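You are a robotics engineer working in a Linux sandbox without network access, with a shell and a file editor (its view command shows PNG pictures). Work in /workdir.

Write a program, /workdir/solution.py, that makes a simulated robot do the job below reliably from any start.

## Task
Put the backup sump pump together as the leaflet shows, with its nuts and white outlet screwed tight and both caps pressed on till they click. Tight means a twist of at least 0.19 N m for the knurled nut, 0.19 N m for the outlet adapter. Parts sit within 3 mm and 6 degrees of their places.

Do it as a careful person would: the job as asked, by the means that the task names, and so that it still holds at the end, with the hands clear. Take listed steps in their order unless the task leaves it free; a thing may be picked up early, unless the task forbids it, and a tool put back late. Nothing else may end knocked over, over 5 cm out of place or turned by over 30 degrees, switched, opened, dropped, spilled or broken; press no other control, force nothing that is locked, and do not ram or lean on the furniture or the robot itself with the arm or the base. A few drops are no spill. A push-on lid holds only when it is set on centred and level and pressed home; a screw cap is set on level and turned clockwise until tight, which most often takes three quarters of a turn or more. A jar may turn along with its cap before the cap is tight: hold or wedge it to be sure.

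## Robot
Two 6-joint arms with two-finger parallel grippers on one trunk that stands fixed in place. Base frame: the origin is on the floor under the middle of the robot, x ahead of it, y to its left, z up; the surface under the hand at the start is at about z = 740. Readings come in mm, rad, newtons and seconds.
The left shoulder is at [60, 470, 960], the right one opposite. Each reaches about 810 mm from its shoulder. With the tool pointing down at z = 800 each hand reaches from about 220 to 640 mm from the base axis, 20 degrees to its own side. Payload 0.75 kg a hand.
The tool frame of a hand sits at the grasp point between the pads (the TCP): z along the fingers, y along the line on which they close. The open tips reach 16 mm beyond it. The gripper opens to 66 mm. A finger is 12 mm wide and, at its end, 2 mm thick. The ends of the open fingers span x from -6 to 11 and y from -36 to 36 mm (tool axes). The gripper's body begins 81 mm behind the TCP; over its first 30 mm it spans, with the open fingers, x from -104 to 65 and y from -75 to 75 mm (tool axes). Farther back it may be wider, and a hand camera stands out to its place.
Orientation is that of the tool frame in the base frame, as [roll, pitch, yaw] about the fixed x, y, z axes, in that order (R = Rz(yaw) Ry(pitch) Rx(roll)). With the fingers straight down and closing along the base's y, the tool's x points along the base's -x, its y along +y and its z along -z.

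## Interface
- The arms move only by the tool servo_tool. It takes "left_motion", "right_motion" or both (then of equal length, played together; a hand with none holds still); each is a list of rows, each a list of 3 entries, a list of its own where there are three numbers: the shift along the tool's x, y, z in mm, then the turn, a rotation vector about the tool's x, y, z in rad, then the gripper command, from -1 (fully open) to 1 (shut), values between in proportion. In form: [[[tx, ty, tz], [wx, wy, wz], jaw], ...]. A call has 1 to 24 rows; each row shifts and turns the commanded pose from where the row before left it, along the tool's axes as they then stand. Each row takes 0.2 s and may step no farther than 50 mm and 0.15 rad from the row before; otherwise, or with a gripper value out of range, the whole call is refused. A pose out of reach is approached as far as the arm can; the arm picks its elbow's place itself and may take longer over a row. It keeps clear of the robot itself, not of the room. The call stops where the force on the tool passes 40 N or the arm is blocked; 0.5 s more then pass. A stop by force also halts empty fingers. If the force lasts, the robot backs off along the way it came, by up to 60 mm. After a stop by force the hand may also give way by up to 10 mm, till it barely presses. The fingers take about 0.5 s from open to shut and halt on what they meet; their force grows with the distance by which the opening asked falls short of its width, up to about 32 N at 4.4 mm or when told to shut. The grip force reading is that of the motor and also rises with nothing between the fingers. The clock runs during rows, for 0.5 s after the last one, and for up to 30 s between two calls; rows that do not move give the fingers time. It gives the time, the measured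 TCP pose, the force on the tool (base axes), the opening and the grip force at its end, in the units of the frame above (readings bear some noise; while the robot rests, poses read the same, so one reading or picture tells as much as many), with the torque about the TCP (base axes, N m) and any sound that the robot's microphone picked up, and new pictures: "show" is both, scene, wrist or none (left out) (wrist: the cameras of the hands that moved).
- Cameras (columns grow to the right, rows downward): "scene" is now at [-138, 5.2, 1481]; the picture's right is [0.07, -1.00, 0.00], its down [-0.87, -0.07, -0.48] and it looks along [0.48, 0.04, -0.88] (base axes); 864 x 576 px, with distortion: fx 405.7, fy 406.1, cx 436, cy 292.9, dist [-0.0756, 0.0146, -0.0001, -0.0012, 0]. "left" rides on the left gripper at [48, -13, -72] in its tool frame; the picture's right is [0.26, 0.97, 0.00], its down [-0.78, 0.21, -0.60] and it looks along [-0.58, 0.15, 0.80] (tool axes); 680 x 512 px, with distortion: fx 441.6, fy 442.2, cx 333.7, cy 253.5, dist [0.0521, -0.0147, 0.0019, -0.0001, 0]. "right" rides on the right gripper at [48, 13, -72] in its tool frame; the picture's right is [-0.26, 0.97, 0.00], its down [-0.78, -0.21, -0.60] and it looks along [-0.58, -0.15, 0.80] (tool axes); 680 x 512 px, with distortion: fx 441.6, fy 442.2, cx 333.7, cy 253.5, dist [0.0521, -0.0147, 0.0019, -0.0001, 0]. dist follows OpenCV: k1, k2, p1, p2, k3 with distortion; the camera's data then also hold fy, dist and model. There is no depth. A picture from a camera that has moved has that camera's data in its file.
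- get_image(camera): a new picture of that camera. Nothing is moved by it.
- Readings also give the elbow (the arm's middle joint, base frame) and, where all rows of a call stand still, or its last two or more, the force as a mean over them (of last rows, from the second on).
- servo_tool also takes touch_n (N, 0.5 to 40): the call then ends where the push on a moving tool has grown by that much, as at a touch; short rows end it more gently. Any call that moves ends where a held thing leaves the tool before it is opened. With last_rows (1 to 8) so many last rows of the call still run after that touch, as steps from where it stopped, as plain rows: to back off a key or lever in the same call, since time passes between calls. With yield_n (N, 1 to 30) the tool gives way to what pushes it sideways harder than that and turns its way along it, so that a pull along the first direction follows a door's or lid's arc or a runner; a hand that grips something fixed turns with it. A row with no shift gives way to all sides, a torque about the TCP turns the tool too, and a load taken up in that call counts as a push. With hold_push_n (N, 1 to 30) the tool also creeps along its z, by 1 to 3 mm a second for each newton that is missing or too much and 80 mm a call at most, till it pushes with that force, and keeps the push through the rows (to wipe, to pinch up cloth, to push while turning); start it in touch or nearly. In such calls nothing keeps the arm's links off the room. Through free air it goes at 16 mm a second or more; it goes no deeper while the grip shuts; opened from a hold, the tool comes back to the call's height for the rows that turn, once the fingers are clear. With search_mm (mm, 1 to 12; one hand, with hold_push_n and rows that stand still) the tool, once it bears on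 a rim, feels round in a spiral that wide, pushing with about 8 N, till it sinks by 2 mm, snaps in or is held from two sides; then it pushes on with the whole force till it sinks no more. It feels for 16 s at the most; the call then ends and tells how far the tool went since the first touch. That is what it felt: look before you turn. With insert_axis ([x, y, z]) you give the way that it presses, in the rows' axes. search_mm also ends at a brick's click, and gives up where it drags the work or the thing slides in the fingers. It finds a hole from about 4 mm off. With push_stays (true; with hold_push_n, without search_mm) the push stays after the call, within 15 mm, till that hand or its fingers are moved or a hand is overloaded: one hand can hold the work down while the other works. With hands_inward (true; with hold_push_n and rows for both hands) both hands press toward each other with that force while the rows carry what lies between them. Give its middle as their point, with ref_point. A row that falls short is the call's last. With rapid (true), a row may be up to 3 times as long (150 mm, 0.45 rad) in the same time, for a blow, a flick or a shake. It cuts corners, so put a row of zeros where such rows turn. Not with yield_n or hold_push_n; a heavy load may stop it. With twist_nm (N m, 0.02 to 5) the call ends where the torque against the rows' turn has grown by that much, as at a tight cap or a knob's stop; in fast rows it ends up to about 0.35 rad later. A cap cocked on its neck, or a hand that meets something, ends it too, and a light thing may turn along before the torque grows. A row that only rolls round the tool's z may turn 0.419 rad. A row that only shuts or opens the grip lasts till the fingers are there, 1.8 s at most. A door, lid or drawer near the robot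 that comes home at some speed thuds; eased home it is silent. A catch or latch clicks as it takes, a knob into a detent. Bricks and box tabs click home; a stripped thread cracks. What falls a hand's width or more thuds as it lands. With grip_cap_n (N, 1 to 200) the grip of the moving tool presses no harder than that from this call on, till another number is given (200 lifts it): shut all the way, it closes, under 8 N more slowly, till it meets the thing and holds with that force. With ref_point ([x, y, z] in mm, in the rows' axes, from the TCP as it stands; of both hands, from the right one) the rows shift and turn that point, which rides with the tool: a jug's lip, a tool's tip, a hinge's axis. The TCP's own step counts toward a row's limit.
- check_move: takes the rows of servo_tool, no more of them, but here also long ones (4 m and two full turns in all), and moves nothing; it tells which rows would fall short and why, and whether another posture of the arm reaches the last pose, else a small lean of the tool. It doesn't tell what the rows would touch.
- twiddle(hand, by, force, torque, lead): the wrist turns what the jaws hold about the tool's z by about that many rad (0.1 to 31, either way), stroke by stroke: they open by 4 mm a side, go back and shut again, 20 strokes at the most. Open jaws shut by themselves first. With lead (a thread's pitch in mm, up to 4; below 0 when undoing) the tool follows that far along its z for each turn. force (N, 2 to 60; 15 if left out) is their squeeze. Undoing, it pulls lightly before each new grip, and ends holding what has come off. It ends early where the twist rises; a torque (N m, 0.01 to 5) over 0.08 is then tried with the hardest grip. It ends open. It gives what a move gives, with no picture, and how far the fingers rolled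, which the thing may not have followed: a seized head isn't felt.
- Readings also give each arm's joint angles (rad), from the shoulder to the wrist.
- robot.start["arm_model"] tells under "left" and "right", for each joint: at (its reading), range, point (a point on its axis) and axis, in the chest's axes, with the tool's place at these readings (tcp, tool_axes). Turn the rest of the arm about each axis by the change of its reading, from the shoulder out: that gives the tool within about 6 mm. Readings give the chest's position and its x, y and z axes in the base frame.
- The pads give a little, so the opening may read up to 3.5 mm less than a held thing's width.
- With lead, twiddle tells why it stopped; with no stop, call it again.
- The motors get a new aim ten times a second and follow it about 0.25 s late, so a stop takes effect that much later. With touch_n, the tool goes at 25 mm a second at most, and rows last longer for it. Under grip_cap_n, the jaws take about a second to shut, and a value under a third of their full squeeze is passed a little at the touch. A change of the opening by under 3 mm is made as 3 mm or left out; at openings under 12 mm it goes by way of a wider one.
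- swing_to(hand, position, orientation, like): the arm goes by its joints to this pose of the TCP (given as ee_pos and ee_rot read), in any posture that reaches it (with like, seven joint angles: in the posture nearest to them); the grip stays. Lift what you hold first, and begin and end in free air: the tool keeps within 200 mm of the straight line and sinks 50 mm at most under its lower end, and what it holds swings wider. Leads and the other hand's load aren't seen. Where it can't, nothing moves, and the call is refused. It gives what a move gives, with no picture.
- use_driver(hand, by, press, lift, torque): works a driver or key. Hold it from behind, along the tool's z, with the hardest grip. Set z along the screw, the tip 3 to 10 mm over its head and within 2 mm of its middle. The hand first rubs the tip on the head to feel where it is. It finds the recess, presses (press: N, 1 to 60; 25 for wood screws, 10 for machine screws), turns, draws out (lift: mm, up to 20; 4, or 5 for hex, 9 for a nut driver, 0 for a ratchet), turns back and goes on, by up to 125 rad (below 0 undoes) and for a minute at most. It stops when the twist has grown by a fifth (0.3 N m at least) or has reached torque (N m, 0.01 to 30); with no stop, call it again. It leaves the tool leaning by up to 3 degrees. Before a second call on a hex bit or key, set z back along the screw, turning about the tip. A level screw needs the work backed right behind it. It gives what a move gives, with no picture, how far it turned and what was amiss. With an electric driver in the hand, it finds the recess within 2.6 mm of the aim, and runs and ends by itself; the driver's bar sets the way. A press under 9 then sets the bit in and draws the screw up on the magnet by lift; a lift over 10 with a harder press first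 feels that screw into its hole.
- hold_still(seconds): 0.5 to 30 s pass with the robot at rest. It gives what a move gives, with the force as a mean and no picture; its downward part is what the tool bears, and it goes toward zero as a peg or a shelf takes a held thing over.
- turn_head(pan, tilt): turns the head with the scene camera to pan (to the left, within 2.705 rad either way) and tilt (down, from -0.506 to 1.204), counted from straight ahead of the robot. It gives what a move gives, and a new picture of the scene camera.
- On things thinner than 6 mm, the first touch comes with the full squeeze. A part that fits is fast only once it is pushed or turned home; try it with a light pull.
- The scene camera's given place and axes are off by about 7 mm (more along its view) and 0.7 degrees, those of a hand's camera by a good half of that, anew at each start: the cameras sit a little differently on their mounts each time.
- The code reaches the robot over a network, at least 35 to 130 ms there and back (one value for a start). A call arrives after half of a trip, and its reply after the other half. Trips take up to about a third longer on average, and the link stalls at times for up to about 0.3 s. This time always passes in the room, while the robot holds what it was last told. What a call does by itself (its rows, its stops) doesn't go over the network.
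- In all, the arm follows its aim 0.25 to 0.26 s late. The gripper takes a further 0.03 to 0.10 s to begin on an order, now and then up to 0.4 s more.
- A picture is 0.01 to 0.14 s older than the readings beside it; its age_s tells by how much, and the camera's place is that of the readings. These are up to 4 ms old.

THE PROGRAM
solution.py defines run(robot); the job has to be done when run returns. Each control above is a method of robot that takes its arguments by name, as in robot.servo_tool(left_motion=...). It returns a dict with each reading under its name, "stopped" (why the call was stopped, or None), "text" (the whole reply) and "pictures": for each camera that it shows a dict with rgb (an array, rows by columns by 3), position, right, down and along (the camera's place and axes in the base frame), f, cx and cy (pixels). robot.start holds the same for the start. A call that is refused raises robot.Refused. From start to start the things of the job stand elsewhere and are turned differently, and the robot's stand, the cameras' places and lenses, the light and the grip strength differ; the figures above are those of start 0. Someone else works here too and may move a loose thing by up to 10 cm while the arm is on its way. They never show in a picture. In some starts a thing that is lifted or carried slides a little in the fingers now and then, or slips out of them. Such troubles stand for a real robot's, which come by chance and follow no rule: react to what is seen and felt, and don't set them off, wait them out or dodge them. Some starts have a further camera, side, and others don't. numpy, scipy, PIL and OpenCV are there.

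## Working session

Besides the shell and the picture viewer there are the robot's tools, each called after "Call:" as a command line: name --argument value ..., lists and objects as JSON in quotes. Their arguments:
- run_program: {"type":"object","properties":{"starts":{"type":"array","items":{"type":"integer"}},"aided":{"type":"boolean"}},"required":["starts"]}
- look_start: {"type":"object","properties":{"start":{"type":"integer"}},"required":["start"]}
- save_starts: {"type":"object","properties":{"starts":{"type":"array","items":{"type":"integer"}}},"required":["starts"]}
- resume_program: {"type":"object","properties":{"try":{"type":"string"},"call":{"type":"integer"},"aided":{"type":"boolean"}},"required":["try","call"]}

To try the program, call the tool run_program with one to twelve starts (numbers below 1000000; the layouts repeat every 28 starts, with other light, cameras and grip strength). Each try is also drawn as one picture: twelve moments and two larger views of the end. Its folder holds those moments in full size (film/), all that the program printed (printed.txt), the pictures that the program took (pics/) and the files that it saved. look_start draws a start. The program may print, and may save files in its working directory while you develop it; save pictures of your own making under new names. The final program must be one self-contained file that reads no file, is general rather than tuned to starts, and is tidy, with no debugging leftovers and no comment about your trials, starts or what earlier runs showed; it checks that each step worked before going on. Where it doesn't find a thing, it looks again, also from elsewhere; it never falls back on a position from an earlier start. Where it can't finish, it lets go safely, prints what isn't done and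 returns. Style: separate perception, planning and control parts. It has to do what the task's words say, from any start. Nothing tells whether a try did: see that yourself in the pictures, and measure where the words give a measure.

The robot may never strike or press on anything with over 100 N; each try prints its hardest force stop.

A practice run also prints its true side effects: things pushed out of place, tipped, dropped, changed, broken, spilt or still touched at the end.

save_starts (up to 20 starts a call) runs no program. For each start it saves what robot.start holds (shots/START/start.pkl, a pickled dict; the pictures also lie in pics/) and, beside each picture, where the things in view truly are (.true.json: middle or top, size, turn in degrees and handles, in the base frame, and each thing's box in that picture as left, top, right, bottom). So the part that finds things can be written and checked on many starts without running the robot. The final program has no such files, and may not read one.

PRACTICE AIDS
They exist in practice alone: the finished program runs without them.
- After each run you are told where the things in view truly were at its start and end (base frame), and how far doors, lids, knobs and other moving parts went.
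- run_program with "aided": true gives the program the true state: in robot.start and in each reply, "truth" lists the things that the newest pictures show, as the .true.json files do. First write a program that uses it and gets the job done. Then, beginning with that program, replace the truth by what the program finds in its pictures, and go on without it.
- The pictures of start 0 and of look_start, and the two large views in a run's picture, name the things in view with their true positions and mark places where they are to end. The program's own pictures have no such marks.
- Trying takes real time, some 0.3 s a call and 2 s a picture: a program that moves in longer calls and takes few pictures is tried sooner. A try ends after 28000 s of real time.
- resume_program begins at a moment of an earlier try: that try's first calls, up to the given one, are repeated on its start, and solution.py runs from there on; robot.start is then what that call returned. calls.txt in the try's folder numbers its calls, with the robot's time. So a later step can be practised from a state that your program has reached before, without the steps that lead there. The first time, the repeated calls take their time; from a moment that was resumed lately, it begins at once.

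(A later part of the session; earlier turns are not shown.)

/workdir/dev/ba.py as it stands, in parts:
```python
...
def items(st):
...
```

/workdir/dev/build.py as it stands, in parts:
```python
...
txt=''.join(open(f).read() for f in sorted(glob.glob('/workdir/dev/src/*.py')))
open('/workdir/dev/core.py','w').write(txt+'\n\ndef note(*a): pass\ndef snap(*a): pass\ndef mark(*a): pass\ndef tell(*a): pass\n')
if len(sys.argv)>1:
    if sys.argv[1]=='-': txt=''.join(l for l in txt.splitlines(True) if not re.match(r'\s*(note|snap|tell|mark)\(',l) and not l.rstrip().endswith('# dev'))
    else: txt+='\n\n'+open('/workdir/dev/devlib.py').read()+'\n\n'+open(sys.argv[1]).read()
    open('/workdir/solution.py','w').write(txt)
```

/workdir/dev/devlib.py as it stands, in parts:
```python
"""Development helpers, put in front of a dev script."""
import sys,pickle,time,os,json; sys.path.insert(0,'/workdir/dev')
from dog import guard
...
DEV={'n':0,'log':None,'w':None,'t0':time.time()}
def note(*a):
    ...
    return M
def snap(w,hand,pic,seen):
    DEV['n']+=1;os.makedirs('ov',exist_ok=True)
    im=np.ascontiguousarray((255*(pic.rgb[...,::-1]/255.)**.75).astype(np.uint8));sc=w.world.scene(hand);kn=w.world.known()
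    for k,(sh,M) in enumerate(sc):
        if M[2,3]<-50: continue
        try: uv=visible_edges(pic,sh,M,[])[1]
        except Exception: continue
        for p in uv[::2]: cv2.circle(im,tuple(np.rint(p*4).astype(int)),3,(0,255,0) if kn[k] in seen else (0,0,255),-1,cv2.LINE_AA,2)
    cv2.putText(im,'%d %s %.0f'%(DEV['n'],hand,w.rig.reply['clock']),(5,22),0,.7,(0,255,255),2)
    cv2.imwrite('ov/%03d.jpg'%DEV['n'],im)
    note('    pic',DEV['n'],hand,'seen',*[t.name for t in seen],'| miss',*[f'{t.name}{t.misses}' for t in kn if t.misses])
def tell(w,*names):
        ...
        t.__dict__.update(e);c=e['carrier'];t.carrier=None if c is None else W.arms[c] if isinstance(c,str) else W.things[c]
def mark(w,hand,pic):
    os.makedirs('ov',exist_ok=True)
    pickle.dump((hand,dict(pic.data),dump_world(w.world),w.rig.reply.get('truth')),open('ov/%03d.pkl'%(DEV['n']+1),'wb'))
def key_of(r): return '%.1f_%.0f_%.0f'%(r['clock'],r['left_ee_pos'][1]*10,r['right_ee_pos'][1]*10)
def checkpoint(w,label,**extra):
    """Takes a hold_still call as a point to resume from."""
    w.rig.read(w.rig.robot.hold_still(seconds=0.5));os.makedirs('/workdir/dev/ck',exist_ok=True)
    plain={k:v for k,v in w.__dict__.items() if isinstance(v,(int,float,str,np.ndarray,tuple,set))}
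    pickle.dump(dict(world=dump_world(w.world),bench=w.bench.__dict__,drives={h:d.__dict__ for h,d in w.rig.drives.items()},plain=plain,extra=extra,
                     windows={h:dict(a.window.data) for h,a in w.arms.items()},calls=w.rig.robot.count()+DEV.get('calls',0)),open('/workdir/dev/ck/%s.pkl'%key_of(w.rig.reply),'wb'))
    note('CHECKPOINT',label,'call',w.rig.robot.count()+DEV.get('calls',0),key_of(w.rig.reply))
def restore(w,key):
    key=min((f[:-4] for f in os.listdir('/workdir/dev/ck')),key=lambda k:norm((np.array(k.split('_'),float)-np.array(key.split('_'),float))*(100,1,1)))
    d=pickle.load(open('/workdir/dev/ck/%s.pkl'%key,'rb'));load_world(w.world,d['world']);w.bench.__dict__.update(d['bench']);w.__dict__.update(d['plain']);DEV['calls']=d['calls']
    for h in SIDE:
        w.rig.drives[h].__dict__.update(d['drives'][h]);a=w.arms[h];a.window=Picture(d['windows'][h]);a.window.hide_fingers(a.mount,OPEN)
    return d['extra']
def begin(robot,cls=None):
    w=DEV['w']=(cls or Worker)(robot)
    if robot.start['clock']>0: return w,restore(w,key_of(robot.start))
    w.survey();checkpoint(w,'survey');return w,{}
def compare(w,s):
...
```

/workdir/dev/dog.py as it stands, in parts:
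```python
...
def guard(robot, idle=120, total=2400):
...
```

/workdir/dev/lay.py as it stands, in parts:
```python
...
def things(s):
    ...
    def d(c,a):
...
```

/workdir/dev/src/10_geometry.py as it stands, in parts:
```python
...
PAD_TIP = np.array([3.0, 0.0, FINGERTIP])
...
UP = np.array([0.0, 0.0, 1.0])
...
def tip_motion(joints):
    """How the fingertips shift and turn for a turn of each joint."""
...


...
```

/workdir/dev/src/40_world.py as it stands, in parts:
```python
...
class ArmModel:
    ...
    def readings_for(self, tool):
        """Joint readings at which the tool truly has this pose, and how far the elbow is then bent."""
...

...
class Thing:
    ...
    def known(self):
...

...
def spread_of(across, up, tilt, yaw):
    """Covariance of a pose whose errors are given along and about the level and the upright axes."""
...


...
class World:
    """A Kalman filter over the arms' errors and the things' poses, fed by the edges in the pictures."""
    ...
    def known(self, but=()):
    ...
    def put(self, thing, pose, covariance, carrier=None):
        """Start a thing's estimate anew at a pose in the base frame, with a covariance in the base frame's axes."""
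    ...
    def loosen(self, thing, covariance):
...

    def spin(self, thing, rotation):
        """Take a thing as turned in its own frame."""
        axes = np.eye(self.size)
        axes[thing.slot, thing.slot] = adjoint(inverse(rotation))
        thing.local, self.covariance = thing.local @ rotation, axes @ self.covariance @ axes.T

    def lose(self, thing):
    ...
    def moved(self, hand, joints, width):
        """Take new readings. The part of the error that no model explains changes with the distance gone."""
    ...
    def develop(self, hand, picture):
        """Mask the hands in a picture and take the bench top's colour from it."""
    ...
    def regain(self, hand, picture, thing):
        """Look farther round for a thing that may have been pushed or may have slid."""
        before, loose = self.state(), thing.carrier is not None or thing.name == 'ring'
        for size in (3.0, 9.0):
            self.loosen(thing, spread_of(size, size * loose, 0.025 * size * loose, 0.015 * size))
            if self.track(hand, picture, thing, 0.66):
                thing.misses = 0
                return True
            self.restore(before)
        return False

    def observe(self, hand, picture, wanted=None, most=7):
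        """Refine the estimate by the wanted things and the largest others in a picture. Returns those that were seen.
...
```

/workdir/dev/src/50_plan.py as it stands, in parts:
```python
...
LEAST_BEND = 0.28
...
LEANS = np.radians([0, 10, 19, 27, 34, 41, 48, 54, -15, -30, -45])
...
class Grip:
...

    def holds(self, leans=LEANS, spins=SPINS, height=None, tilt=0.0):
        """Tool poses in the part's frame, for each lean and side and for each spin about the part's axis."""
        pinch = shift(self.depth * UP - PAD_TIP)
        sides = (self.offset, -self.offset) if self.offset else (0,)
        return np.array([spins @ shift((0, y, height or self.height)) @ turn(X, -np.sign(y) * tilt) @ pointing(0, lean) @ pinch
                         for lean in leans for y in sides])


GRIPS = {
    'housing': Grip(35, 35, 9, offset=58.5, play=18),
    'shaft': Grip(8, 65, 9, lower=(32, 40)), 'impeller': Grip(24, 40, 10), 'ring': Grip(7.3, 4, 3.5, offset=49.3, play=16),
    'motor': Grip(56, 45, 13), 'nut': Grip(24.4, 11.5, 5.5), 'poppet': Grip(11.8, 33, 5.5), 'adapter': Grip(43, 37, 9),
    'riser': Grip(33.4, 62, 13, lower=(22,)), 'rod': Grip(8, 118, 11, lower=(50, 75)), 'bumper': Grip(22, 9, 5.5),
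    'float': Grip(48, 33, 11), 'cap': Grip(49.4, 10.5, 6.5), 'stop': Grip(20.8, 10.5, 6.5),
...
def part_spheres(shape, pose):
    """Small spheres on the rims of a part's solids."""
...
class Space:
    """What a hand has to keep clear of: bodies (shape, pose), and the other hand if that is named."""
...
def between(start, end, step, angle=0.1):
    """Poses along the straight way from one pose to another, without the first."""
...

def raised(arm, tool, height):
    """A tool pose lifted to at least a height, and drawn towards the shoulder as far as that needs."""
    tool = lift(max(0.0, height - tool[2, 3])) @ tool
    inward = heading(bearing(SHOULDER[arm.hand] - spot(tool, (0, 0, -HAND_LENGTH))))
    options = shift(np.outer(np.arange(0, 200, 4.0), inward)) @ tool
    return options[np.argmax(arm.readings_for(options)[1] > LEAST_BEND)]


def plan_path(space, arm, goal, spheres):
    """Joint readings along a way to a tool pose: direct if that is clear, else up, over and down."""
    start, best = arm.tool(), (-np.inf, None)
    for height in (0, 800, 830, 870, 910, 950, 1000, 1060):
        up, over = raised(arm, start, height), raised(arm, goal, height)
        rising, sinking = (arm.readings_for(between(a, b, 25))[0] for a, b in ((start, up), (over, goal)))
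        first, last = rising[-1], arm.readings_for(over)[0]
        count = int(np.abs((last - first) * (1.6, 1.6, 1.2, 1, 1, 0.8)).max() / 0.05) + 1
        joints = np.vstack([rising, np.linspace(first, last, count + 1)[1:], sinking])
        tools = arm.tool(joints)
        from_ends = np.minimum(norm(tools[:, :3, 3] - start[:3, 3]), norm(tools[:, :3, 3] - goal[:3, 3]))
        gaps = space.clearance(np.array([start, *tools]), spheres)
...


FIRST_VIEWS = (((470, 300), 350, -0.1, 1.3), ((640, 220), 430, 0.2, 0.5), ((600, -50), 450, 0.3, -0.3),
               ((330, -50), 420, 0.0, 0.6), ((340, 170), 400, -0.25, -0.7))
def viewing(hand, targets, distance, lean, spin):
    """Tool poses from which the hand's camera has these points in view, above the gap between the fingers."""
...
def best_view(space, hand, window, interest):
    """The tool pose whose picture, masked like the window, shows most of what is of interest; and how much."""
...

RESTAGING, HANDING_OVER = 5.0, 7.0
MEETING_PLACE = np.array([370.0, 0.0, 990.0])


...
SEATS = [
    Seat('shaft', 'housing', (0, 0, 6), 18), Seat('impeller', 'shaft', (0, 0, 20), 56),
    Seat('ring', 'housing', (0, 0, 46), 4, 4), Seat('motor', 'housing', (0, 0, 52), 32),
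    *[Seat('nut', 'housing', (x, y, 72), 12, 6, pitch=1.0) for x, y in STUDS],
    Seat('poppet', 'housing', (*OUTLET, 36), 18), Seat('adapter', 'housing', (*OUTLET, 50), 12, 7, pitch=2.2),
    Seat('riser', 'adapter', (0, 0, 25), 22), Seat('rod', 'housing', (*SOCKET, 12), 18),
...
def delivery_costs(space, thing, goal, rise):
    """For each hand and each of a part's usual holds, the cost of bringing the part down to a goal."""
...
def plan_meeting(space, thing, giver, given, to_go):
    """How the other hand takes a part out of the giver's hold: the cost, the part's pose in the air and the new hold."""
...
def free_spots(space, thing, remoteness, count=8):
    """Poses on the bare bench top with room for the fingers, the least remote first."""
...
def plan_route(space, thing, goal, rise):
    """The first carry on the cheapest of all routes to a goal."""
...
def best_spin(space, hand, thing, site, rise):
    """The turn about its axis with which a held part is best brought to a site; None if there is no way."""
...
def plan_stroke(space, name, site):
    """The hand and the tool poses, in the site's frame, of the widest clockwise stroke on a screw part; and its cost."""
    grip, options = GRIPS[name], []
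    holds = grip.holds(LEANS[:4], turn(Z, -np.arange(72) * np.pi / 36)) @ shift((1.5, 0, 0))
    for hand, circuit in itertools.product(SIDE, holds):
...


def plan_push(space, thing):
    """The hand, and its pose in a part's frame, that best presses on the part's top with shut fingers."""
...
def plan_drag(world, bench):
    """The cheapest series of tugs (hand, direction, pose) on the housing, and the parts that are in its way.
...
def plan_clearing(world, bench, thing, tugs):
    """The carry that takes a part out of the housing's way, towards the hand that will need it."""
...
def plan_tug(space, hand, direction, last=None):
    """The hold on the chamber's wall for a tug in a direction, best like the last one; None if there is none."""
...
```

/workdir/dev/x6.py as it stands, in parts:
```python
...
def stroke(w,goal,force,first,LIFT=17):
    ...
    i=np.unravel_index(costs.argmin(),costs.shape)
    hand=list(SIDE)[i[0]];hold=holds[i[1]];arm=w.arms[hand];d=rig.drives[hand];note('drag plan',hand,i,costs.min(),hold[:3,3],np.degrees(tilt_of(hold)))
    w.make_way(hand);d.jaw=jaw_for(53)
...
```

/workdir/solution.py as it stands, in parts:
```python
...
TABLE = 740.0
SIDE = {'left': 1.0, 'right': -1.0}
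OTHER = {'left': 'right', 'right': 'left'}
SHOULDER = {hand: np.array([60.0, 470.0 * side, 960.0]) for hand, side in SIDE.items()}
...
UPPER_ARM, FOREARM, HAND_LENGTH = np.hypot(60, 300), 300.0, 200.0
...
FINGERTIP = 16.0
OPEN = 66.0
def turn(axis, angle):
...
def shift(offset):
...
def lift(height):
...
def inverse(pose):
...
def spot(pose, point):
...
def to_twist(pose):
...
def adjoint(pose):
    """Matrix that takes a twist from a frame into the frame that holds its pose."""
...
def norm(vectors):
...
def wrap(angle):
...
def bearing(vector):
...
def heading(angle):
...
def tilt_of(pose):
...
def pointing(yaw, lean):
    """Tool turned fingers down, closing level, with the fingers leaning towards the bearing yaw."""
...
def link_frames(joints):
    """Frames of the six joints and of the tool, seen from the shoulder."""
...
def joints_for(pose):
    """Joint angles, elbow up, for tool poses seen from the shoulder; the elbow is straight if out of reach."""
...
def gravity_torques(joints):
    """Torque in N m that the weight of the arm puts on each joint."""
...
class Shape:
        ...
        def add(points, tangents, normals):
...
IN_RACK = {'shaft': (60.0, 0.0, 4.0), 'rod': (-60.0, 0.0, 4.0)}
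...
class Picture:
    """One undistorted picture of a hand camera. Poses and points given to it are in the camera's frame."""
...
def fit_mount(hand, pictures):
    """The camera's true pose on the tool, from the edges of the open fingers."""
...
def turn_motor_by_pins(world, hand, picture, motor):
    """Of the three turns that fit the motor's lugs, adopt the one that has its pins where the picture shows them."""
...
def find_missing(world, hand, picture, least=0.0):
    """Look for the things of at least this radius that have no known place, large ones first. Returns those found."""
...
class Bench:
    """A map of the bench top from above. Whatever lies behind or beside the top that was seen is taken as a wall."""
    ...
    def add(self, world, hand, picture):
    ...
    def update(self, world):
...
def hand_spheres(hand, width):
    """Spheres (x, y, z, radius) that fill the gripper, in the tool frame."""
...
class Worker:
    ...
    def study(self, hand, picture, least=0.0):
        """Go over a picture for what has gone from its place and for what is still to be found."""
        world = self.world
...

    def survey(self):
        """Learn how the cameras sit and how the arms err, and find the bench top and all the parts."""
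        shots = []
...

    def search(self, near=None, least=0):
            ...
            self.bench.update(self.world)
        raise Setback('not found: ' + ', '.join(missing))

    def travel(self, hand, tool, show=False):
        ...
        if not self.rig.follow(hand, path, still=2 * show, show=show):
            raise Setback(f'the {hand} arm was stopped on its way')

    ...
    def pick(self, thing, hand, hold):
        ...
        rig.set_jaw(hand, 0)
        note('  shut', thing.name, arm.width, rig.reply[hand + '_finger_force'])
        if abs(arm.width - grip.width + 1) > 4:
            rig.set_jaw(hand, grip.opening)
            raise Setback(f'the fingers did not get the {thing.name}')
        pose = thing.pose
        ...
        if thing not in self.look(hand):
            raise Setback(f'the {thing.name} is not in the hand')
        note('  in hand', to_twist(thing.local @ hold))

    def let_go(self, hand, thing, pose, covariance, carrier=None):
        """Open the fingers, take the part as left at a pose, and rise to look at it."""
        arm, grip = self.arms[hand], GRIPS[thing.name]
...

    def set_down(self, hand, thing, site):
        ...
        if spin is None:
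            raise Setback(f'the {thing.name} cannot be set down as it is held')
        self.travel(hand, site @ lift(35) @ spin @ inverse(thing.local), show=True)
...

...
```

```bash
cd /workdir/dev; mkdir -p old/src_0240 && cp src/*.py old/src_0240/
cat > src/60_control.py <<'EOF'


# ======================================================================================
# Control: the arms
# ======================================================================================

class Drive:
    """Aims an arm's soft joints past their sag and their friction, and learns both as it goes."""
    STIFFNESS = np.array([43, 265, 227, 10.4, 37, 10.4])
    SAG, SAG_PER_TORQUE = np.radians([(0, -0.48, -0.1, 0, 0.14, 0), (0, 0.12, 0, 0.9, 0.5, 0)])
    SLACK, SLACK_PER_TORQUE = np.radians([(0.11, 0, 0.39, 0.15, 0.19, 0.13), (0, 0.1, 0, 0, 0, 0)])

    def __init__(self):
        self.aim, self.opening = None, OPEN
        self.way, self.learnt = np.ones(6), np.zeros((2, 6))

    def lag(self, joints, way):
        """How far the joints rest from their aim after they have moved this way."""
        torques = gravity_torques(joints)
        slack = self.SLACK + self.SLACK_PER_TORQUE * np.abs(torques)
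        return self.SAG + self.SAG_PER_TORQUE * torques - way * slack + np.where(way > 0, *self.learnt)

    def at_ease(self, joints):
        """The aim at which the joints stay where they are and push on nothing."""
        return joints - (self.lag(joints, 1) + self.lag(joints, -1)) / 2

    def aims_for(self, start, path):
        ways, turning_point = [], start
        for joints in path:
            moves = np.abs(joints - turning_point) > np.radians(0.07)
            self.way = np.where(moves, np.sign(joints - turning_point), self.way)
            turning_point = np.where(moves, joints, turning_point)
            ways.append(self.way)
        return path - self.lag(path, np.array(ways))

    def bias_for(self, joints, force):
        """How far past their rest the joints are to be aimed for the fingertips to push with a force."""
        return force @ tip_motion(joints)[:3] / 1000 / self.STIFFNESS

    def learn(self, before, joints):
        surprise = np.clip(joints - self.aim - self.lag(joints, self.way), -0.02, 0.02)
        slid = (joints - before) * self.way > np.radians(0.1)
        surprise *= np.where(slid | (surprise * self.way < 0), 0.7, 0)
        self.learnt += surprise * np.where([self.way > 0, self.way < 0], 1, 0.6)

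    def row(self, step=np.zeros(6)):
        return [step[:3].tolist(), step[3:].tolist(), float(np.clip(1 - 2 * self.opening / OPEN, -1, 1))]

    def rows_to(self, aims, pace):
        """Rows of the servo tool through these aims, with more put in where a step would be too long."""
        rows = []
        for aim in aims:
            for count in itertools.count(1):
                poses = link_frames(np.linspace(self.aim, aim, count + 1))[6]
                steps = np.array([to_twist(step) for step in inverse(poses[:-1]) @ poses[1:]])
                if norm(steps[:, :3]).max() < 49 * pace and norm(steps[:, 3:]).max() < 0.147 * pace:
                    break
            rows += map(self.row, steps)
            self.aim = aim
        return rows


class Rig:
    """The robot. Every reply goes into the world's estimate."""

    def __init__(self, robot, world):
        self.robot, self.world = robot, world
        self.drives = {hand: Drive() for hand in SIDE}
        self.stop, self.clicks = '', 0
        self.read(robot.start)

    def read(self, reply):
        self.reply = reply
        self.clicks += 'click' in reply['text']
        hear(reply)  # dev
        for hand in SIDE:
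            tool = shift(np.array(reply[hand + '_ee_pos']) - SHOULDER[hand])
            tool[:3, :3] = Rotation.from_euler('xyz', reply[hand + '_ee_rot']).as_matrix()
            self.world.moved(hand, joints_for(tool), reply[hand + '_gripper_width'])

    def anchor(self, hand):
        """Make the robot's aim a known one, where the arm now is."""
        drive, joints = self.drives[hand], self.world.arms[hand].joints
        drive.aim = drive.at_ease(joints)
        tool = shift(SHOULDER[hand]) @ link_frames(drive.aim)[6]
        try:
            self.read(self.robot.swing_to(hand=hand, position=tool[:3, 3].tolist(), like=list(self.reply[hand + '_joint angles']),
                                          orientation=Rotation.from_matrix(tool[:3, :3]).as_euler('xyz').tolist()))
        except self.robot.Refused as refusal:
            note('REFUSED', refusal)
            drive.aim = joints

    def play(self, hand, aims=(), opening=None, still=0, show=False, **options):
        """Set the fingers to an opening, if one is given, and send the hand through the aims. False if it was stopped."""
        drive, rows = self.drives[hand], []
        if opening is not None:
            drive.opening = opening
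            rows.append(drive.row())
        rows += drive.rows_to(aims, 3 if options.get('rapid') else 1) + [drive.row()] * still
        for first in range(0, len(rows), 24):
            shown = {'show': 'wrist'} if show and first + 24 >= len(rows) else {}
            self.read(self.robot.servo_tool(**{hand + '_motion': rows[first:first + 24]}, **shown, **options))
            self.stop = self.reply['stopped'] or ''
            if self.stop or 'short' in self.reply['text'] or 'out of reach' in self.reply['text']:
                self.last = self.reply  # dev
                note('  stop', self.stop[:110] or self.reply['text'].split('\n')[-3:], 'F', self.reply[hand + '_ft_force'], 'M', self.reply[hand + '_moment'])
                self.anchor(hand)
                return False
        return True

    def follow(self, hand, path, free=True, **options):
        """Lead the joints along a path of readings. Only a free move tells about the sag and the friction."""
        drive, arm = self.drives[hand], self.world.arms[hand]
        before = arm.joints if len(path) < 4 else path[-4]
        done = self.play(hand, drive.aims_for(arm.joints, path), **options)
        if done and free:
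            drive.learn(before, arm.joints)
        return done

    def glide(self, hand, tool, step=12.0, **options):
        """Move the tool straight to a pose, or as near as it reaches, by this many mm a row."""
        arm = self.world.arms[hand]
        return self.follow(hand, arm.readings_for(between(arm.tool(), within_reach(arm, tool), step))[0], **options)

    def ease(self, hand, **options):
        """Stop pushing."""
        drive = self.drives[hand]
        self.play(hand, np.linspace(drive.aim, drive.at_ease(self.world.arms[hand].joints), 4)[1:], **options)

    def picture(self, hand):
        """The picture of the last reply, or a new one."""
        data = self.reply.get('pictures', {}).pop(hand, None) or self.robot.get_image(camera=hand)['pictures'][hand]
        return Picture(data)
EOF
cat > src/70_skills.py <<'EOF'


# ======================================================================================
# Control: looking and handling
# ======================================================================================

class Setback(Exception):
    """A step did not go as planned. The place, if one is given, has to be looked at anew."""

    def __init__(self, message, place=None):
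        super().__init__(message)
        self.place = place


class Scout:
    """Moves the hands about and keeps the world's estimate true to their pictures."""

    def __init__(self, robot):
        self.world = World(['housing', 'rack'] + [seat.name for seat in SEATS])
        self.housing, self.arms = self.world['housing'], self.world.arms
        self.rig, self.bench = Rig(robot, self.world), Bench()

    def space(self, *but, other=None):
        return Space(self.world, self.bench, but, other=other)

    def held(self, hand):
        return next((thing for thing in self.world.known() if thing.carrier is self.arms[hand]), None)

    def travel(self, hand, tool, show=False):
        arm, thing = self.arms[hand], self.held(hand)
        spheres = hand_spheres(hand, max(arm.width, self.rig.drives[hand].opening))
        if thing:
            spheres = np.vstack([spheres, part_spheres(thing.shape, thing.local)])
        path = plan_path(self.space(other=OTHER[hand]), arm, within_reach(arm, tool), spheres)
        if not self.rig.follow(hand, path, still=2 * show, show=show):
            raise Setback(f'the {hand} arm was stopped on its way', arm.tool()[:3, 3])

    def rise(self, hand, height, **options):
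        return self.rig.glide(hand, lift(height) @ self.arms[hand].tool(), **options)

    def park(self, hand):
        place = np.array([250, 370 * SIDE[hand], 1040])
        if norm(self.arms[hand].tool()[:3, 3] - place) > 40:
            self.travel(hand, shift(place) @ pointing(bearing(place - SHOULDER[hand]), 0))

    def make_way(self, hand):
        self.park(OTHER[hand])

    def settle(self, hand, goal, point, tolerance):
        """Nudge the tool till a point that rides on it is where the goal has it."""
        for _ in range(4):
            miss = spot(self.arms[hand].tool(), point) - spot(goal, point)
            note('  settle', miss)
            if norm(miss * (1, 1, 0.4)) < tolerance:
                break
            self.rig.glide(hand, goal)

    def look(self, hand, *wanted):
        """Refine the estimate by a new picture. Returns the wanted things that it does not bear out."""
        picture = self.world.develop(hand, self.rig.picture(hand))
        mark(self, hand, picture)
        seen = self.world.observe(hand, picture, wanted)
        unseen = [thing for thing in wanted if thing not in seen and not self.world.regain(hand, picture, thing)]
        snap(self, hand, picture, seen, [thing for thing in wanted if thing not in seen and thing not in unseen])
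        return unseen

    def expect(self, hand, *wanted):
        for thing in self.look(hand, *wanted):
            raise Setback(f'the {thing.name} is not seen where it should be', thing.place)

    def study(self, hand, picture, least=0.0):
        """Go over a picture for what has gone from its place and for what is still to be found."""
        world = self.world
        mark(self, hand, picture)
        seen = world.observe(hand, world.develop(hand, picture))
        for thing in world.known():
            if thing.misses >= 2 and thing.carrier is None and not (thing.name == 'rack' and world['rod'].carrier):
                note('lost', thing.name)
                world.lose(thing)
        seen += find_missing(world, hand, picture, least)
        if world['motor'] in seen and world['motor'].carrier is None:
            turn_motor_by_pins(world, hand, picture, world['motor'])
        snap(self, hand, picture, seen)

    def survey(self):
        """Learn how the cameras sit and how the arms err, and find the bench top and all the parts."""
        shots = []
        for hand in SIDE:
            self.rig.anchor(hand)
            self.park(hand)
        for hand, arm in self.arms.items():
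            pictures = []
            for (x, y), *way in FIRST_VIEWS:
                self.travel(hand, viewing(hand, np.array([x, y * SIDE[hand], TABLE]), *way), show=True)
                pictures.append(self.rig.picture(hand))
                shots.append((hand, arm.joints, pictures[-1]))
            arm.mount, arm.window = fit_mount(hand, pictures[:4]), pictures[-1]
            self.park(hand)
        for least in (15, 0):
            for hand, joints, picture in shots:
                self.world.moved(hand, joints, OPEN)
                self.study(hand, picture, least)
                if not least:
                    self.bench.add(self.world, hand, picture)
        self.rig.read(self.rig.reply)
        self.bench.update(self.world)
        self.search(least=3)

    def search(self, near=None, least=0):
        """Look from new places, at least that often, till all things are found."""
        last = None
        for count in range(24):
            missing = [thing.name for thing in self.world.things if thing.local is None]
            if not missing and count >= least:
                return
            interest = self.bench.interest(near)
            views = {hand: best_view(self.space(), hand, arm.window, interest) for hand, arm in self.arms.items()
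                     if not self.held(hand)}
            last = hand = max(views, key=lambda hand: views[hand][0] * (1.4 if hand == last else 1))
            note('search', missing, hand, views[hand][0], views[hand][1][:3, 3])
            self.make_way(hand)
            self.rig.drives[hand].opening = OPEN
            self.travel(hand, views[hand][1], show=True)
            picture = self.rig.picture(hand)
            self.study(hand, picture)
            self.bench.add(self.world, hand, picture)
            self.bench.update(self.world)
        raise Setback('not found: ' + ', '.join(missing))


class Handler(Scout):
    """Picks parts up, sets them down, passes them from hand to hand, and drags the housing."""

    def reach_for(self, hand, thing, hold):
        """Bring the open fingers round a part along their own line, looking on the way."""
        above = thing.shape.height - spot(hold, PAD_TIP)[2]
        above = min(above, 28) if thing.name == 'housing' else above
        self.rig.drives[hand].opening = GRIPS[thing.name].opening
        self.travel(hand, thing.pose @ hold @ lift(-above - 45), show=True)
        for back, step in ((above + 8, 12), (0, 7)):
            self.expect(hand, thing)
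            if not self.rig.glide(hand, thing.pose @ hold @ lift(-back), step, still=1, show=True):
                raise Setback(f'the fingers met something on their way to the {thing.name}', thing.place)
        self.look(hand, thing)
        self.settle(hand, thing.pose @ hold, PAD_TIP, 1.3)

    def pinch(self, hand, thing):
        grip = GRIPS[thing.name]
        self.rig.play(hand, opening=0)
        note('  shut', thing.name, self.arms[hand].width, self.rig.reply[hand + '_finger_force'])
        if not grip.fits(self.arms[hand].width):
            self.rig.play(hand, opening=grip.opening)
            raise Setback(f'the fingers did not get the {thing.name}', thing.place)

    def take(self, hand, thing, hold):
        """Shut the fingers on a part, which they centre between them."""
        self.reach_for(hand, thing, hold)
        self.pinch(hand, thing)
        tool = self.arms[hand].tool()
        aside = (inverse(tool) @ thing.pose @ hold)[1, 3]
        self.world.put(thing, shift(-aside * tool[:3, 1]) @ thing.pose, spread_of(1.0, 1.0, 0.025, 0.025), self.arms[hand])

    def check_hold(self, hand, thing, *others):
        """Look at a held part, which may have slid in the fingers or out of them."""
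        if not GRIPS[thing.name].fits(self.arms[hand].width):
            raise Setback(f'the {thing.name} is not in the hand', thing.place)
        self.world.let_slide(thing)
        self.expect(hand, thing, *others)

    def pick(self, hand, thing, hold):
        self.make_way(hand)
        self.take(hand, thing, hold)
        self.rise(hand, 40, step=10, still=1, show=True)
        self.check_hold(hand, thing)
        note('  in hand', to_twist(thing.local @ hold) * (1, 1, 1, 57, 57, 57))

    def let_go(self, hand, thing, pose, covariance, carrier=None):
        """Open the fingers, take the part as left at a pose, and rise to look at it."""
        above = thing.shape.height - spot(inverse(thing.local), PAD_TIP)[2]
        self.rig.play(hand, opening=GRIPS[thing.name].width + 9)
        self.world.put(thing, pose, covariance, carrier)
        self.rise(hand, above + 12, still=1, show=True)
        self.expect(hand, thing)

    def set_down(self, hand, thing, site):
        spin = best_spin(self.space(), hand, thing, site, 40)
        if spin is None:
            raise Setback(f'the {thing.name} cannot be set down as it is held')
        self.travel(hand, site @ lift(35) @ spin @ inverse(thing.local), show=True)
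        self.check_hold(hand, thing)
        self.rig.glide(hand, site @ lift(-1.5) @ spin @ inverse(thing.local), 6, free=False)
        pose = shift((*thing.place[:2], TABLE)) @ turn(Z, bearing(thing.pose[:3, 0]))
        self.let_go(hand, thing, pose, spread_of(2.0, 0.3, 0.003, 0.03))

    def hand_over(self, giver, thing, to_go):
        """Pass a part to the other hand in the air."""
        taker = OTHER[giver]
        cost, pose, hold = plan_meeting(self.space(), thing, giver, inverse(thing.local), to_go)
        note('  meeting', cost, pose is not None and (pose[:3, 3], np.degrees(tilt_of(pose)), np.degrees(np.pi - tilt_of(hold))))
        if np.isinf(cost):
            raise Setback(f'the {thing.name} cannot be passed on as it is held')
        self.travel(giver, pose @ inverse(thing.local), show=True)
        self.check_hold(giver, thing)
        self.take(taker, thing, hold)
        self.rig.play(giver, opening=GRIPS[thing.name].width + 12)
        self.rig.glide(giver, self.arms[giver].tool() @ lift(-65))
        self.park(giver)
        self.check_hold(taker, thing)
        note('  in hand', to_twist(thing.local @ hold) * (1, 1, 1, 57, 57, 57))

    def tug(self, hand, direction):
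        """Draw the pinched housing a little way, by the wrist and the waist alone: the other joints' friction would stop the call."""
        rig, arm, drive = self.rig, self.arms[hand], self.rig.drives[hand]
        joints, start = arm.joints, spot(arm.tool(), PAD_TIP)
        motion, used, stroke = tip_motion(joints), [0, 3, 4, 5], np.zeros(6)
        demands = np.array([motion[0], motion[1], motion[5], heading(joints[0]) @ motion[3:]])
        stroke[used] = np.linalg.solve(demands[:, used], np.r_[40 * direction[:2], 0, 0])
        force = np.where(stroke == 0, *[drive.bias_for(joints, pull * direction + 9 * UP) for pull in (4, 9)])
        rig.play(hand, [drive.at_ease(joints) + gone * stroke + share * force
                        for gone, share in ((0, 0.4), (0, 0.8), (0.2, 1), (0.4, 1), (0.6, 1), (0.8, 1), (1, 1))], still=1)
        rig.ease(hand)
        gone = (spot(arm.tool(), PAD_TIP) - start) * (1, 1, 0)
        rig.play(hand, opening=GRIPS['housing'].opening, show=True)
        self.world.put(self.housing, shift(gone) @ self.housing.pose, spread_of(5, 0.3, 0.003, 0.08))
        self.expect(hand, self.housing)
        note('  tug', hand, np.degrees(bearing(direction)), 'gone', gone, 'now', self.housing.place, np.degrees(bearing(self.housing.pose[:3, 0])))

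    def draw_near(self):
        """Drag the housing to where the hands can work on it, moving aside the parts that are in its way."""
        at_wall, hold = None, None
        for _ in range(30):
            tugs, blockers = plan_drag(self.world, self.bench)
            note('drag plan', [(hand[0], int(np.degrees(bearing(direction)))) for hand, direction, _ in tugs], [thing.name for thing in blockers])
            hand, direction, _ = tugs[0] if tugs and not blockers else (None,) * 3
            last, hold = hold, hand and plan_tug(self.space(), hand, direction, hold if hand == at_wall else None)
            if at_wall and (hand != at_wall or hold is None or norm(spot(hold, PAD_TIP) - spot(last, PAD_TIP)) > 25
                            or hold[:3, 1] @ last[:3, 1] < 0.9):
                self.rise(at_wall, 45)
                at_wall = None
            if blockers:
                leg = plan_clearing(self.world, self.bench, blockers[0], tugs)
                if np.isinf(leg.cost):
                    raise Setback(f"the {blockers[0].name} cannot be taken out of the housing's way")
                self.pick(leg.hand, blockers[0], leg.hold)
                self.set_down(leg.hand, blockers[0], leg.site)
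                continue
            if hold is None:
                return
            if at_wall:
                self.rig.glide(hand, self.housing.pose @ hold, 7, still=1)
            else:
                self.make_way(hand)
                self.reach_for(hand, self.housing, hold)
            at_wall = hand
            self.pinch(hand, self.housing)
            self.tug(hand, direction)
        raise Setback('the housing does not come within reach')
EOF
cat > src/80_job.py <<'EOF'


# ======================================================================================
# Control: putting the pump together
# ======================================================================================

STROKE_TWIST, PROOF_TWIST = 0.25, 0.32


class Fitter(Handler):
    """Seats the parts, screws them tight and presses them on."""

    def site(self, seat):
        return self.world[seat.base].pose @ shift(seat.place)

    def offset(self, thing, seat):
        """Where a part's foot is, seen from its seat."""
        return spot(inverse(self.site(seat)), thing.place)

    def fetch(self, thing, seat):
        """Get a part into a hand that can bring it to its seat. Returns that hand."""
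        leg = None
        for _ in range(8):
            space, goal, rise = self.space(), self.site(seat) @ lift(seat.release), seat.entry + 25 - seat.release
            if not thing.in_hand:
                leg = plan_route(space, thing, goal, rise)
                if np.isinf(leg.cost):
                    raise Setback(f'no way is found to bring the {thing.name} to its place', thing.place)
                self.pick(leg.hand, thing, leg.hold)
                continue
            hand = thing.carrier.hand
            if leg and leg.to == 'bench':
                self.set_down(hand, thing, leg.site)
            elif (not leg or leg.to == 'goal') and best_spin(space, hand, thing, goal, rise) is not None:
                return hand
            elif thing.name in IN_RACK or leg and leg.to == 'hand':
                self.hand_over(hand, thing, delivery_costs(space, thing, goal, rise))
            else:
                self.set_aside(hand, thing)
            leg = None
        raise Setback(f'the {thing.name} does not get nearer to its place')

    def set_aside(self, hand, thing):
        """Put a held part down on the nearest free spot."""
        space = self.space()
        for site in free_spots(space, thing, lambda points: norm(points - thing.place), 20):
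            site = site @ turn(Z, bearing(thing.pose[:3, 0]))
            if best_spin(space, hand, thing, site, 40) is not None:
                return self.set_down(hand, thing, site)
        raise Setback(f'there is no room to put the {thing.name} down')

    def insert(self, hand, thing, seat):
        """Bring a held part down into its seat and leave it there."""
        rig, base = self.rig, self.world[seat.base]
        spin = best_spin(self.space(), hand, thing, self.site(seat) @ lift(seat.release), seat.entry + 25 - seat.release)

        def goal(height):
            return self.site(seat) @ lift(height) @ spin @ inverse(thing.local)

        def lower(height, step):
            rig.glide(hand, goal(height), step, free=False, still=1, show=True)
            self.world.let_slide(thing)
            self.check_hold(hand, thing)
            note('  lowered', height, to_twist(inverse(self.site(seat) @ spin) @ thing.pose) * (1, 1, 1, 57, 57, 57), rig.reply[hand + '_ft_force'])
            tell(self, thing.name, seat.base)
            return self.offset(thing, seat)[2]

        self.make_way(hand)
        self.travel(hand, goal(seat.entry + 35), show=True)
        self.check_hold(hand, thing, self.housing)
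        for _ in range(5):
            for height in (14, 4):
                rig.glide(hand, goal(seat.entry + height), 8, still=1, show=True)
                self.check_hold(hand, thing)
                note('  at', to_twist(inverse(self.site(seat) @ spin) @ thing.pose) * (1, 1, 1, 57, 57, 57))
            self.settle(hand, goal(seat.entry + 3), thing.local[:3, 3], 0.7)
            height = lower(max(seat.entry - 9, seat.release - 2), 4)
            if height < max(seat.entry - 3.5, seat.release + 1):
                break
        else:
            raise Setback(f'the {thing.name} does not go in', thing.place)
        if seat.entry - 9 > seat.release - 2:
            height = lower(seat.release - 2, 6)
        if seat.clicks or height > seat.release + 1.5 and not seat.pitch:
            self.press(hand, thing, seat)
        height = self.offset(thing, seat)[2] if seat.pitch else 0
        self.let_go(hand, thing, self.site(seat) @ lift(height) @ spin, spread_of(0.5, 3.0, 0.02, 0.02), base)
        note('  rests', to_twist(inverse(self.site(seat) @ spin) @ thing.pose) * (1, 1, 1, 57, 57, 57))
        tell(self, thing.name, seat.base)

    def press(self, hand, thing, seat):
        """Push a held part down harder and harder, till it clicks or is home."""
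        rig, arm, drive = self.rig, self.arms[hand], self.rig.drives[hand]
        aim, joints, clicks = drive.aim, arm.joints, rig.clicks
        for force in range(4, 41, 4):
            done = rig.play(hand, [aim + drive.bias_for(joints, -push * UP) for push in (force - 2, force)], still=1)
            note('  press', force, 'F', rig.reply[hand + '_ft_force'], 'foot', self.offset(thing, seat), 'w', arm.width, 'clicks', rig.clicks - clicks)
            if not done or rig.clicks > clicks or not seat.clicks and force >= 16:
                break
        if done:
            rig.play(hand, np.linspace(drive.aim, aim, 4)[1:])

    def screw(self, thing, seat):
        """Turn a part down its thread stroke by stroke, till it withstands the proof twist."""
        rig, grip = self.rig, GRIPS[thing.name]
        _, hand, holds = plan_stroke(self.space(thing), thing.name, self.site(seat) @ lift(2))
        if hand is None:
            raise Setback(f'the fingers have no room to turn the {thing.name}')
        note('  strokes', hand, len(holds), np.degrees(np.pi - tilt_of(holds[0])))
        arm, sweep = self.arms[hand], STROKE_STEP * (len(holds) - 1)

        def height():
            return np.clip(self.offset(thing, seat)[2], 0, seat.entry)

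        def path(first, last, step):
            """Joint readings between two angles of the stroke."""
            angles = np.linspace(first, last, int(np.ceil(abs(last - first) / step)) + 1)
            return arm.readings_for(self.site(seat) @ lift(height()) @ turn(Z, -angles) @ holds[0])[0]

        def reached():
            return np.clip(sweep / 2 - wrap(bearing((inverse(self.site(seat)) @ arm.tool() @ inverse(holds[0]))[:3, 0]) + sweep / 2), 0, sweep)

        self.make_way(hand)
        rig.drives[hand].opening = grip.width + 8
        self.travel(hand, self.site(seat) @ lift(height() + 30) @ holds[0], show=True)
        self.expect(hand, thing)
        rig.glide(hand, self.site(seat) @ lift(height()) @ holds[0], 6, still=1, show=True)
        self.expect(hand, thing)
        brisk, stops, idle = 0.42 if tilt_of(holds[0]) > 3.1 else 0.2, 0, 0.0
        for count in range(60):
            start, fast = height(), height() > 1.2 * seat.pitch and not stops
            end, step = (min(sweep, 0.7), 0.035) if stops else (sweep, brisk if fast else 0.14)
            rig.follow(hand, path(0, end, step), free=False, opening=0, rapid=fast, twist_nm=PROOF_TWIST if stops else STROKE_TWIST)
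            stop, angle = rig.stop, reached()
            note('  stroke', count, 'h', start, 'angle', np.degrees(angle), 'w', arm.width, 'M', rig.reply[hand + '_moment'], 'F', rig.reply[hand + '_ft_force'], 'off', spot(inverse(self.site(seat)) @ arm.tool(), (1.5, 0, 16 - grip.depth)))
            if not grip.fits(arm.width) or stop and 'torque' not in stop:
                raise Setback(f'the fingers lost the {thing.name} while turning it', thing.place)
            stops += bool(stop)
            drop = min(start, seat.pitch * angle / (2 * np.pi))
            thing.local = lift(-drop) @ thing.local
            self.world.loosen(thing, spread_of(0.02, 0.15 + drop, 0.002, 0))
            looking = count % 4 == 3 or bool(stop)
            if stops == 2:
                rig.play(hand, opening=grip.width + 8, show=True)
            else:
                rig.follow(hand, path(angle, 0, brisk), opening=grip.width + 8, rapid=True, show=looking)
            if looking:
                self.expect(hand, thing)
                tell(self, thing.name, 'motor')
            if stops == 2:
                break
        self.rise(hand, 35)
        if stops < 2 or height() > 1.5:
            raise Setback(f'the {thing.name} does not screw down tight', thing.place)


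class Job(Fitter):
    """Goes through the leaflet step by step, and picks up again after a setback."""

    def __init__(self, robot):
        super().__init__(robot)
        self.parts = {}

    def part_for(self, index):
        """The part for a seat: of like parts, the one that is easiest to bring there."""
        if index not in self.parts:
            seat, space = SEATS[index], self.space()
            spare = [thing for thing in self.world.things if thing.name == seat.name and thing not in self.parts.values()]
            goal, rise = self.site(seat) @ lift(seat.release), seat.entry + 25 - seat.release
            self.parts[index] = spare[0] if len(spare) == 1 else min(spare, key=lambda thing: plan_route(space, thing, goal, rise).cost)
        return self.parts[index]

    def is_home(self, thing, seat):
        offset = self.offset(thing, seat)
        return (thing.carrier is self.world[seat.base] and norm(offset[:2]) < 2.5
                and offset[2] < (seat.release + 3 if seat.pitch else 2.2))

    def fit(self, index):
        seat, thing = SEATS[index], self.part_for(index)
        note('=====', seat.name)
        if not self.is_home(thing, seat):
            self.insert(self.fetch(thing, seat), thing, seat)
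        if not self.is_home(thing, seat):
            raise Setback(f'the {thing.name} is not home', thing.place)
        if seat.pitch:
            self.screw(thing, seat)

    def recover(self, setback):
        """Find out what the hands hold, get them clear, and look anew at the place of a setback."""
        for hand, arm in self.arms.items():
            thing = self.held(hand)
            if thing and not GRIPS[thing.name].fits(arm.width):
                self.world.lose(thing)
            if not self.held(hand) and self.rig.drives[hand].opening == 0:
                self.rig.play(hand, opening=arm.width + 10)
            if arm.tool()[2, 3] < TABLE + 220:
                self.rise(hand, 60)
        if setback.place is not None:
            self.bench.searched[:] = 0
            self.search(np.r_[setback.place[:2], TABLE], least=2)

    def persist(self, step, *arguments):
        setback = None
        for _ in range(5):
            try:
                if setback:
                    self.recover(setback)
                return step(*arguments)
            except Setback as newest:
                note('SETBACK', newest)
                setback = newest
        raise setback

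    def assemble(self):
        self.persist(self.survey)
        self.persist(self.draw_near)
        for index in range(len(SEATS)):
            self.persist(self.fit, index)


def run(robot):
    Job(robot).assemble()
EOF
python - <<'EOF'
import re
p='/workdir/dev/src/50_plan.py';s=open(p).read()
s=s.replace('''    def holds(self, leans=LEANS''','''    def fits(self, width):
        """Whether fingers that have shut to this width hold the part."""
        return abs(width + 1 - self.width) < 4

    def holds(self, leans=LEANS''')
s=s.replace('''def raised(arm, tool, height):
    """A tool pose lifted to at least a height, and drawn towards the shoulder as far as that needs."""
    tool = lift(max(0.0, height - tool[2, 3])) @ tool
    inward = heading(bearing(SHOULDER[arm.hand] - spot(tool, (0, 0, -HAND_LENGTH))))
    options = shift(np.outer(np.arange(0, 200, 4.0), inward)) @ tool
    return options[np.argmax(arm.readings_for(options)[1] > LEAST_BEND)]
''','''def within_reach(arm, tool):
    """A tool pose, drawn towards the shoulder as far as the arm needs."""
    inward = heading(bearing(SHOULDER[arm.hand] - spot(tool, (0, 0, -HAND_LENGTH))))
    options = shift(np.outer(np.arange(0, 200, 2.0), inward)) @ tool
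    return options[np.argmax(arm.readings_for(options)[1] > 0.6 * LEAST_BEND)]
''')
s=s.replace("up, over = raised(arm, start, height), raised(arm, goal, height)","up, over = (within_reach(arm, lift(max(0.0, height - tool[2, 3])) @ tool) for tool in (start, goal))")
s=s.replace("turn(Z, -np.arange(72) * np.pi / 36)","turn(Z, -np.arange(72) * STROKE_STEP)")
s=s.replace("RESTAGING, HANDING_OVER = 5.0, 7.0\n","RESTAGING, HANDING_OVER = 5.0, 7.0\nSTROKE_STEP = np.radians(5)\n")
s=re.sub(r"def plan_push.*?\n\n\n","",s,flags=re.S)
open(p,'w').write(s)
p='/workdir/dev/src/40_world.py';s=open(p).read()
s=s.replace('''    def spin(self, thing, rotation):''','''    def let_slide(self, thing, size=1.0):
        """Allow for a held thing's sliding and swivelling between the pads."""
        motion = adjoint(inverse(thing.local) @ lift(FINGERTIP - 6)) * (0.3, 0.08, 0.3, 0.003, 0.01, 0.003) * size
        self.covariance[thing.slot, thing.slot] += motion @ motion.T

    def spin(self, thing, rotation):''')
s=s.replace('''            self.loosen(thing, spread_of(size, size * loose, 0.025 * size * loose, 0.015 * size))
''','''            if thing.in_hand:
                self.let_slide(thing, 2.5 * size)
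            else:
                self.loosen(thing, spread_of(size, size * loose, 0.025 * size * loose, 0.015 * size))
''')
open(p,'w').write(s)
p='/workdir/dev/devlib.py';s=open(p).read()
s=s.replace("def snap(w,hand,pic,seen):","def hear(r):\n    for l in r['text'].split('\\n'):\n        if re.search('sound|click|thud|crack|heard',l): note('  HEARD',l[:150])\ndef snap(w,hand,pic,seen,regained=()):")
s=s.replace("import sys,pickle,time,os,json;","import sys,pickle,time,os,json,re;")
s=s.replace("(0,255,0) if kn[k] in seen else (0,0,255)","(0,255,0) if kn[k] in seen else (255,255,0) if kn[k] in regained else (0,0,255)")
s=s.replace("    note('    pic',DEV['n']","    if regained: note('  REGAINED',*[t.name for t in regained])\n    note('    pic',DEV['n']")
s=s.replace("def mark(w,hand,pic):\n    os.makedirs('ov',exist_ok=True)\n    pickle.dump((hand,dict(pic.data),","def mark(w,hand,pic):\n    os.makedirs('ov',exist_ok=True)\n    pickle.dump((hand,dict(pic.data,rgb=cv2.imencode('.png',np.ascontiguousarray(pic.data['rgb']))[1]),")
s=s.replace("extra=extra,\n","extra=extra,parts={k:w.world.things.index(t) for k,t in w.parts.items()},\n")
s=s.replace("DEV['calls']=d['calls']\n","DEV['calls']=d['calls']\n    w.parts={k:w.world.things[i] for k,i in d['parts'].items()}\n")
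s=s.replace("(cls or Worker)(robot)","(cls or Job)(robot)").replace("w.survey();checkpoint","w.persist(w.survey);checkpoint")
open(p,'w').write(s)
p='/workdir/dev/build.py';s=open(p).read()
s=s.replace("def tell(*a): pass\\n","def tell(*a): pass\\ndef hear(*a): pass\\n")
open(p,'w').write(s)
EOF
cat > y1.py <<'EOF'
def run(robot):
    robot=guard(robot,total=3300)
    w,extra=begin(robot)
    try:
        if 'k' not in extra: w.persist(w.draw_near);checkpoint(w,'drag',k=0)
        for k in range(extra.get('k',0),len(SEATS)):
            w.persist(w.fit,k);checkpoint(w,SEATS[k].name,k=k+1)
    except Setback as e: note('GIVEN UP',e);print('given up',e)
    for h in SIDE: w.park(h)
    note('== end')
EOF
cat t16.py | head -20; python build.py y1.py && python -c "import ast;ast.parse(open('/workdir/solution.py').read())"; df -h /workdir | tail -1; du -sh /workdir/runs /workdir/dev/ck
```

```text
# calibrate a part's model: free fit (no height prior) against the housing in the saved pictures
from vis import *
import core,glob
exec(open('devlib.py').read().split('def dump_world')[1].split('def mark')[0].join(['def dump_world','']))
def load(run,n):
    d=sorted(glob.glob(f'/workdir/runs/{run}*'))[-1];hand,data,st,truth=pickle.load(open(f'{d}/ov/{n:03d}.pkl','rb'))
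    W=World(['housing','rack']+[x.name for x in SEATS]);load_world(W,st);return W,hand,W.develop(hand,Picture(data)),truth
if __name__=='__main__':
  for r,h in ((12.3,17),(12.0,17),(11.8,17),(12.0,16.5)):
    SHAPES['nut']=lathe('mirror', (3, 0), (8, 0), (8, 3.9), (r, 3.9), (r, h), 'steel', (3, h), 'dark', (3, 0));o=[]
    for n in (1,4,8,12,16):
        W,hand,pic,T=load('022',n);nut=W.things[6];z=77.7-(n-1)*0.3
        W.put(nut,W['housing'].pose@shift((0,64,z)),spread_of(.3,4,.003,.01),W['housing']);W.observe(hand,pic);o.append(nut.local[:3,3]-(0,64,z))
    print(r,h,*o)
/dev/vda        252G  3.2G   78G   4% /
1.5G	/workdir/runs
78M	/workdir/dev/ck
```

```bash
cd /workdir/dev; python - <<'EOF'
p='t16.py';s=open(p).read()
s=s.replace("    W=World(['housing'","    if data['rgb'].ndim<3: data['rgb']=cv2.imdecode(data['rgb'],1)\n    W=World(['housing'")
open(p,'w').write(s)
EOF
rm -f /workdir/runs/0{0,1}*/ov/*.pkl
```

```text
(no output)
```

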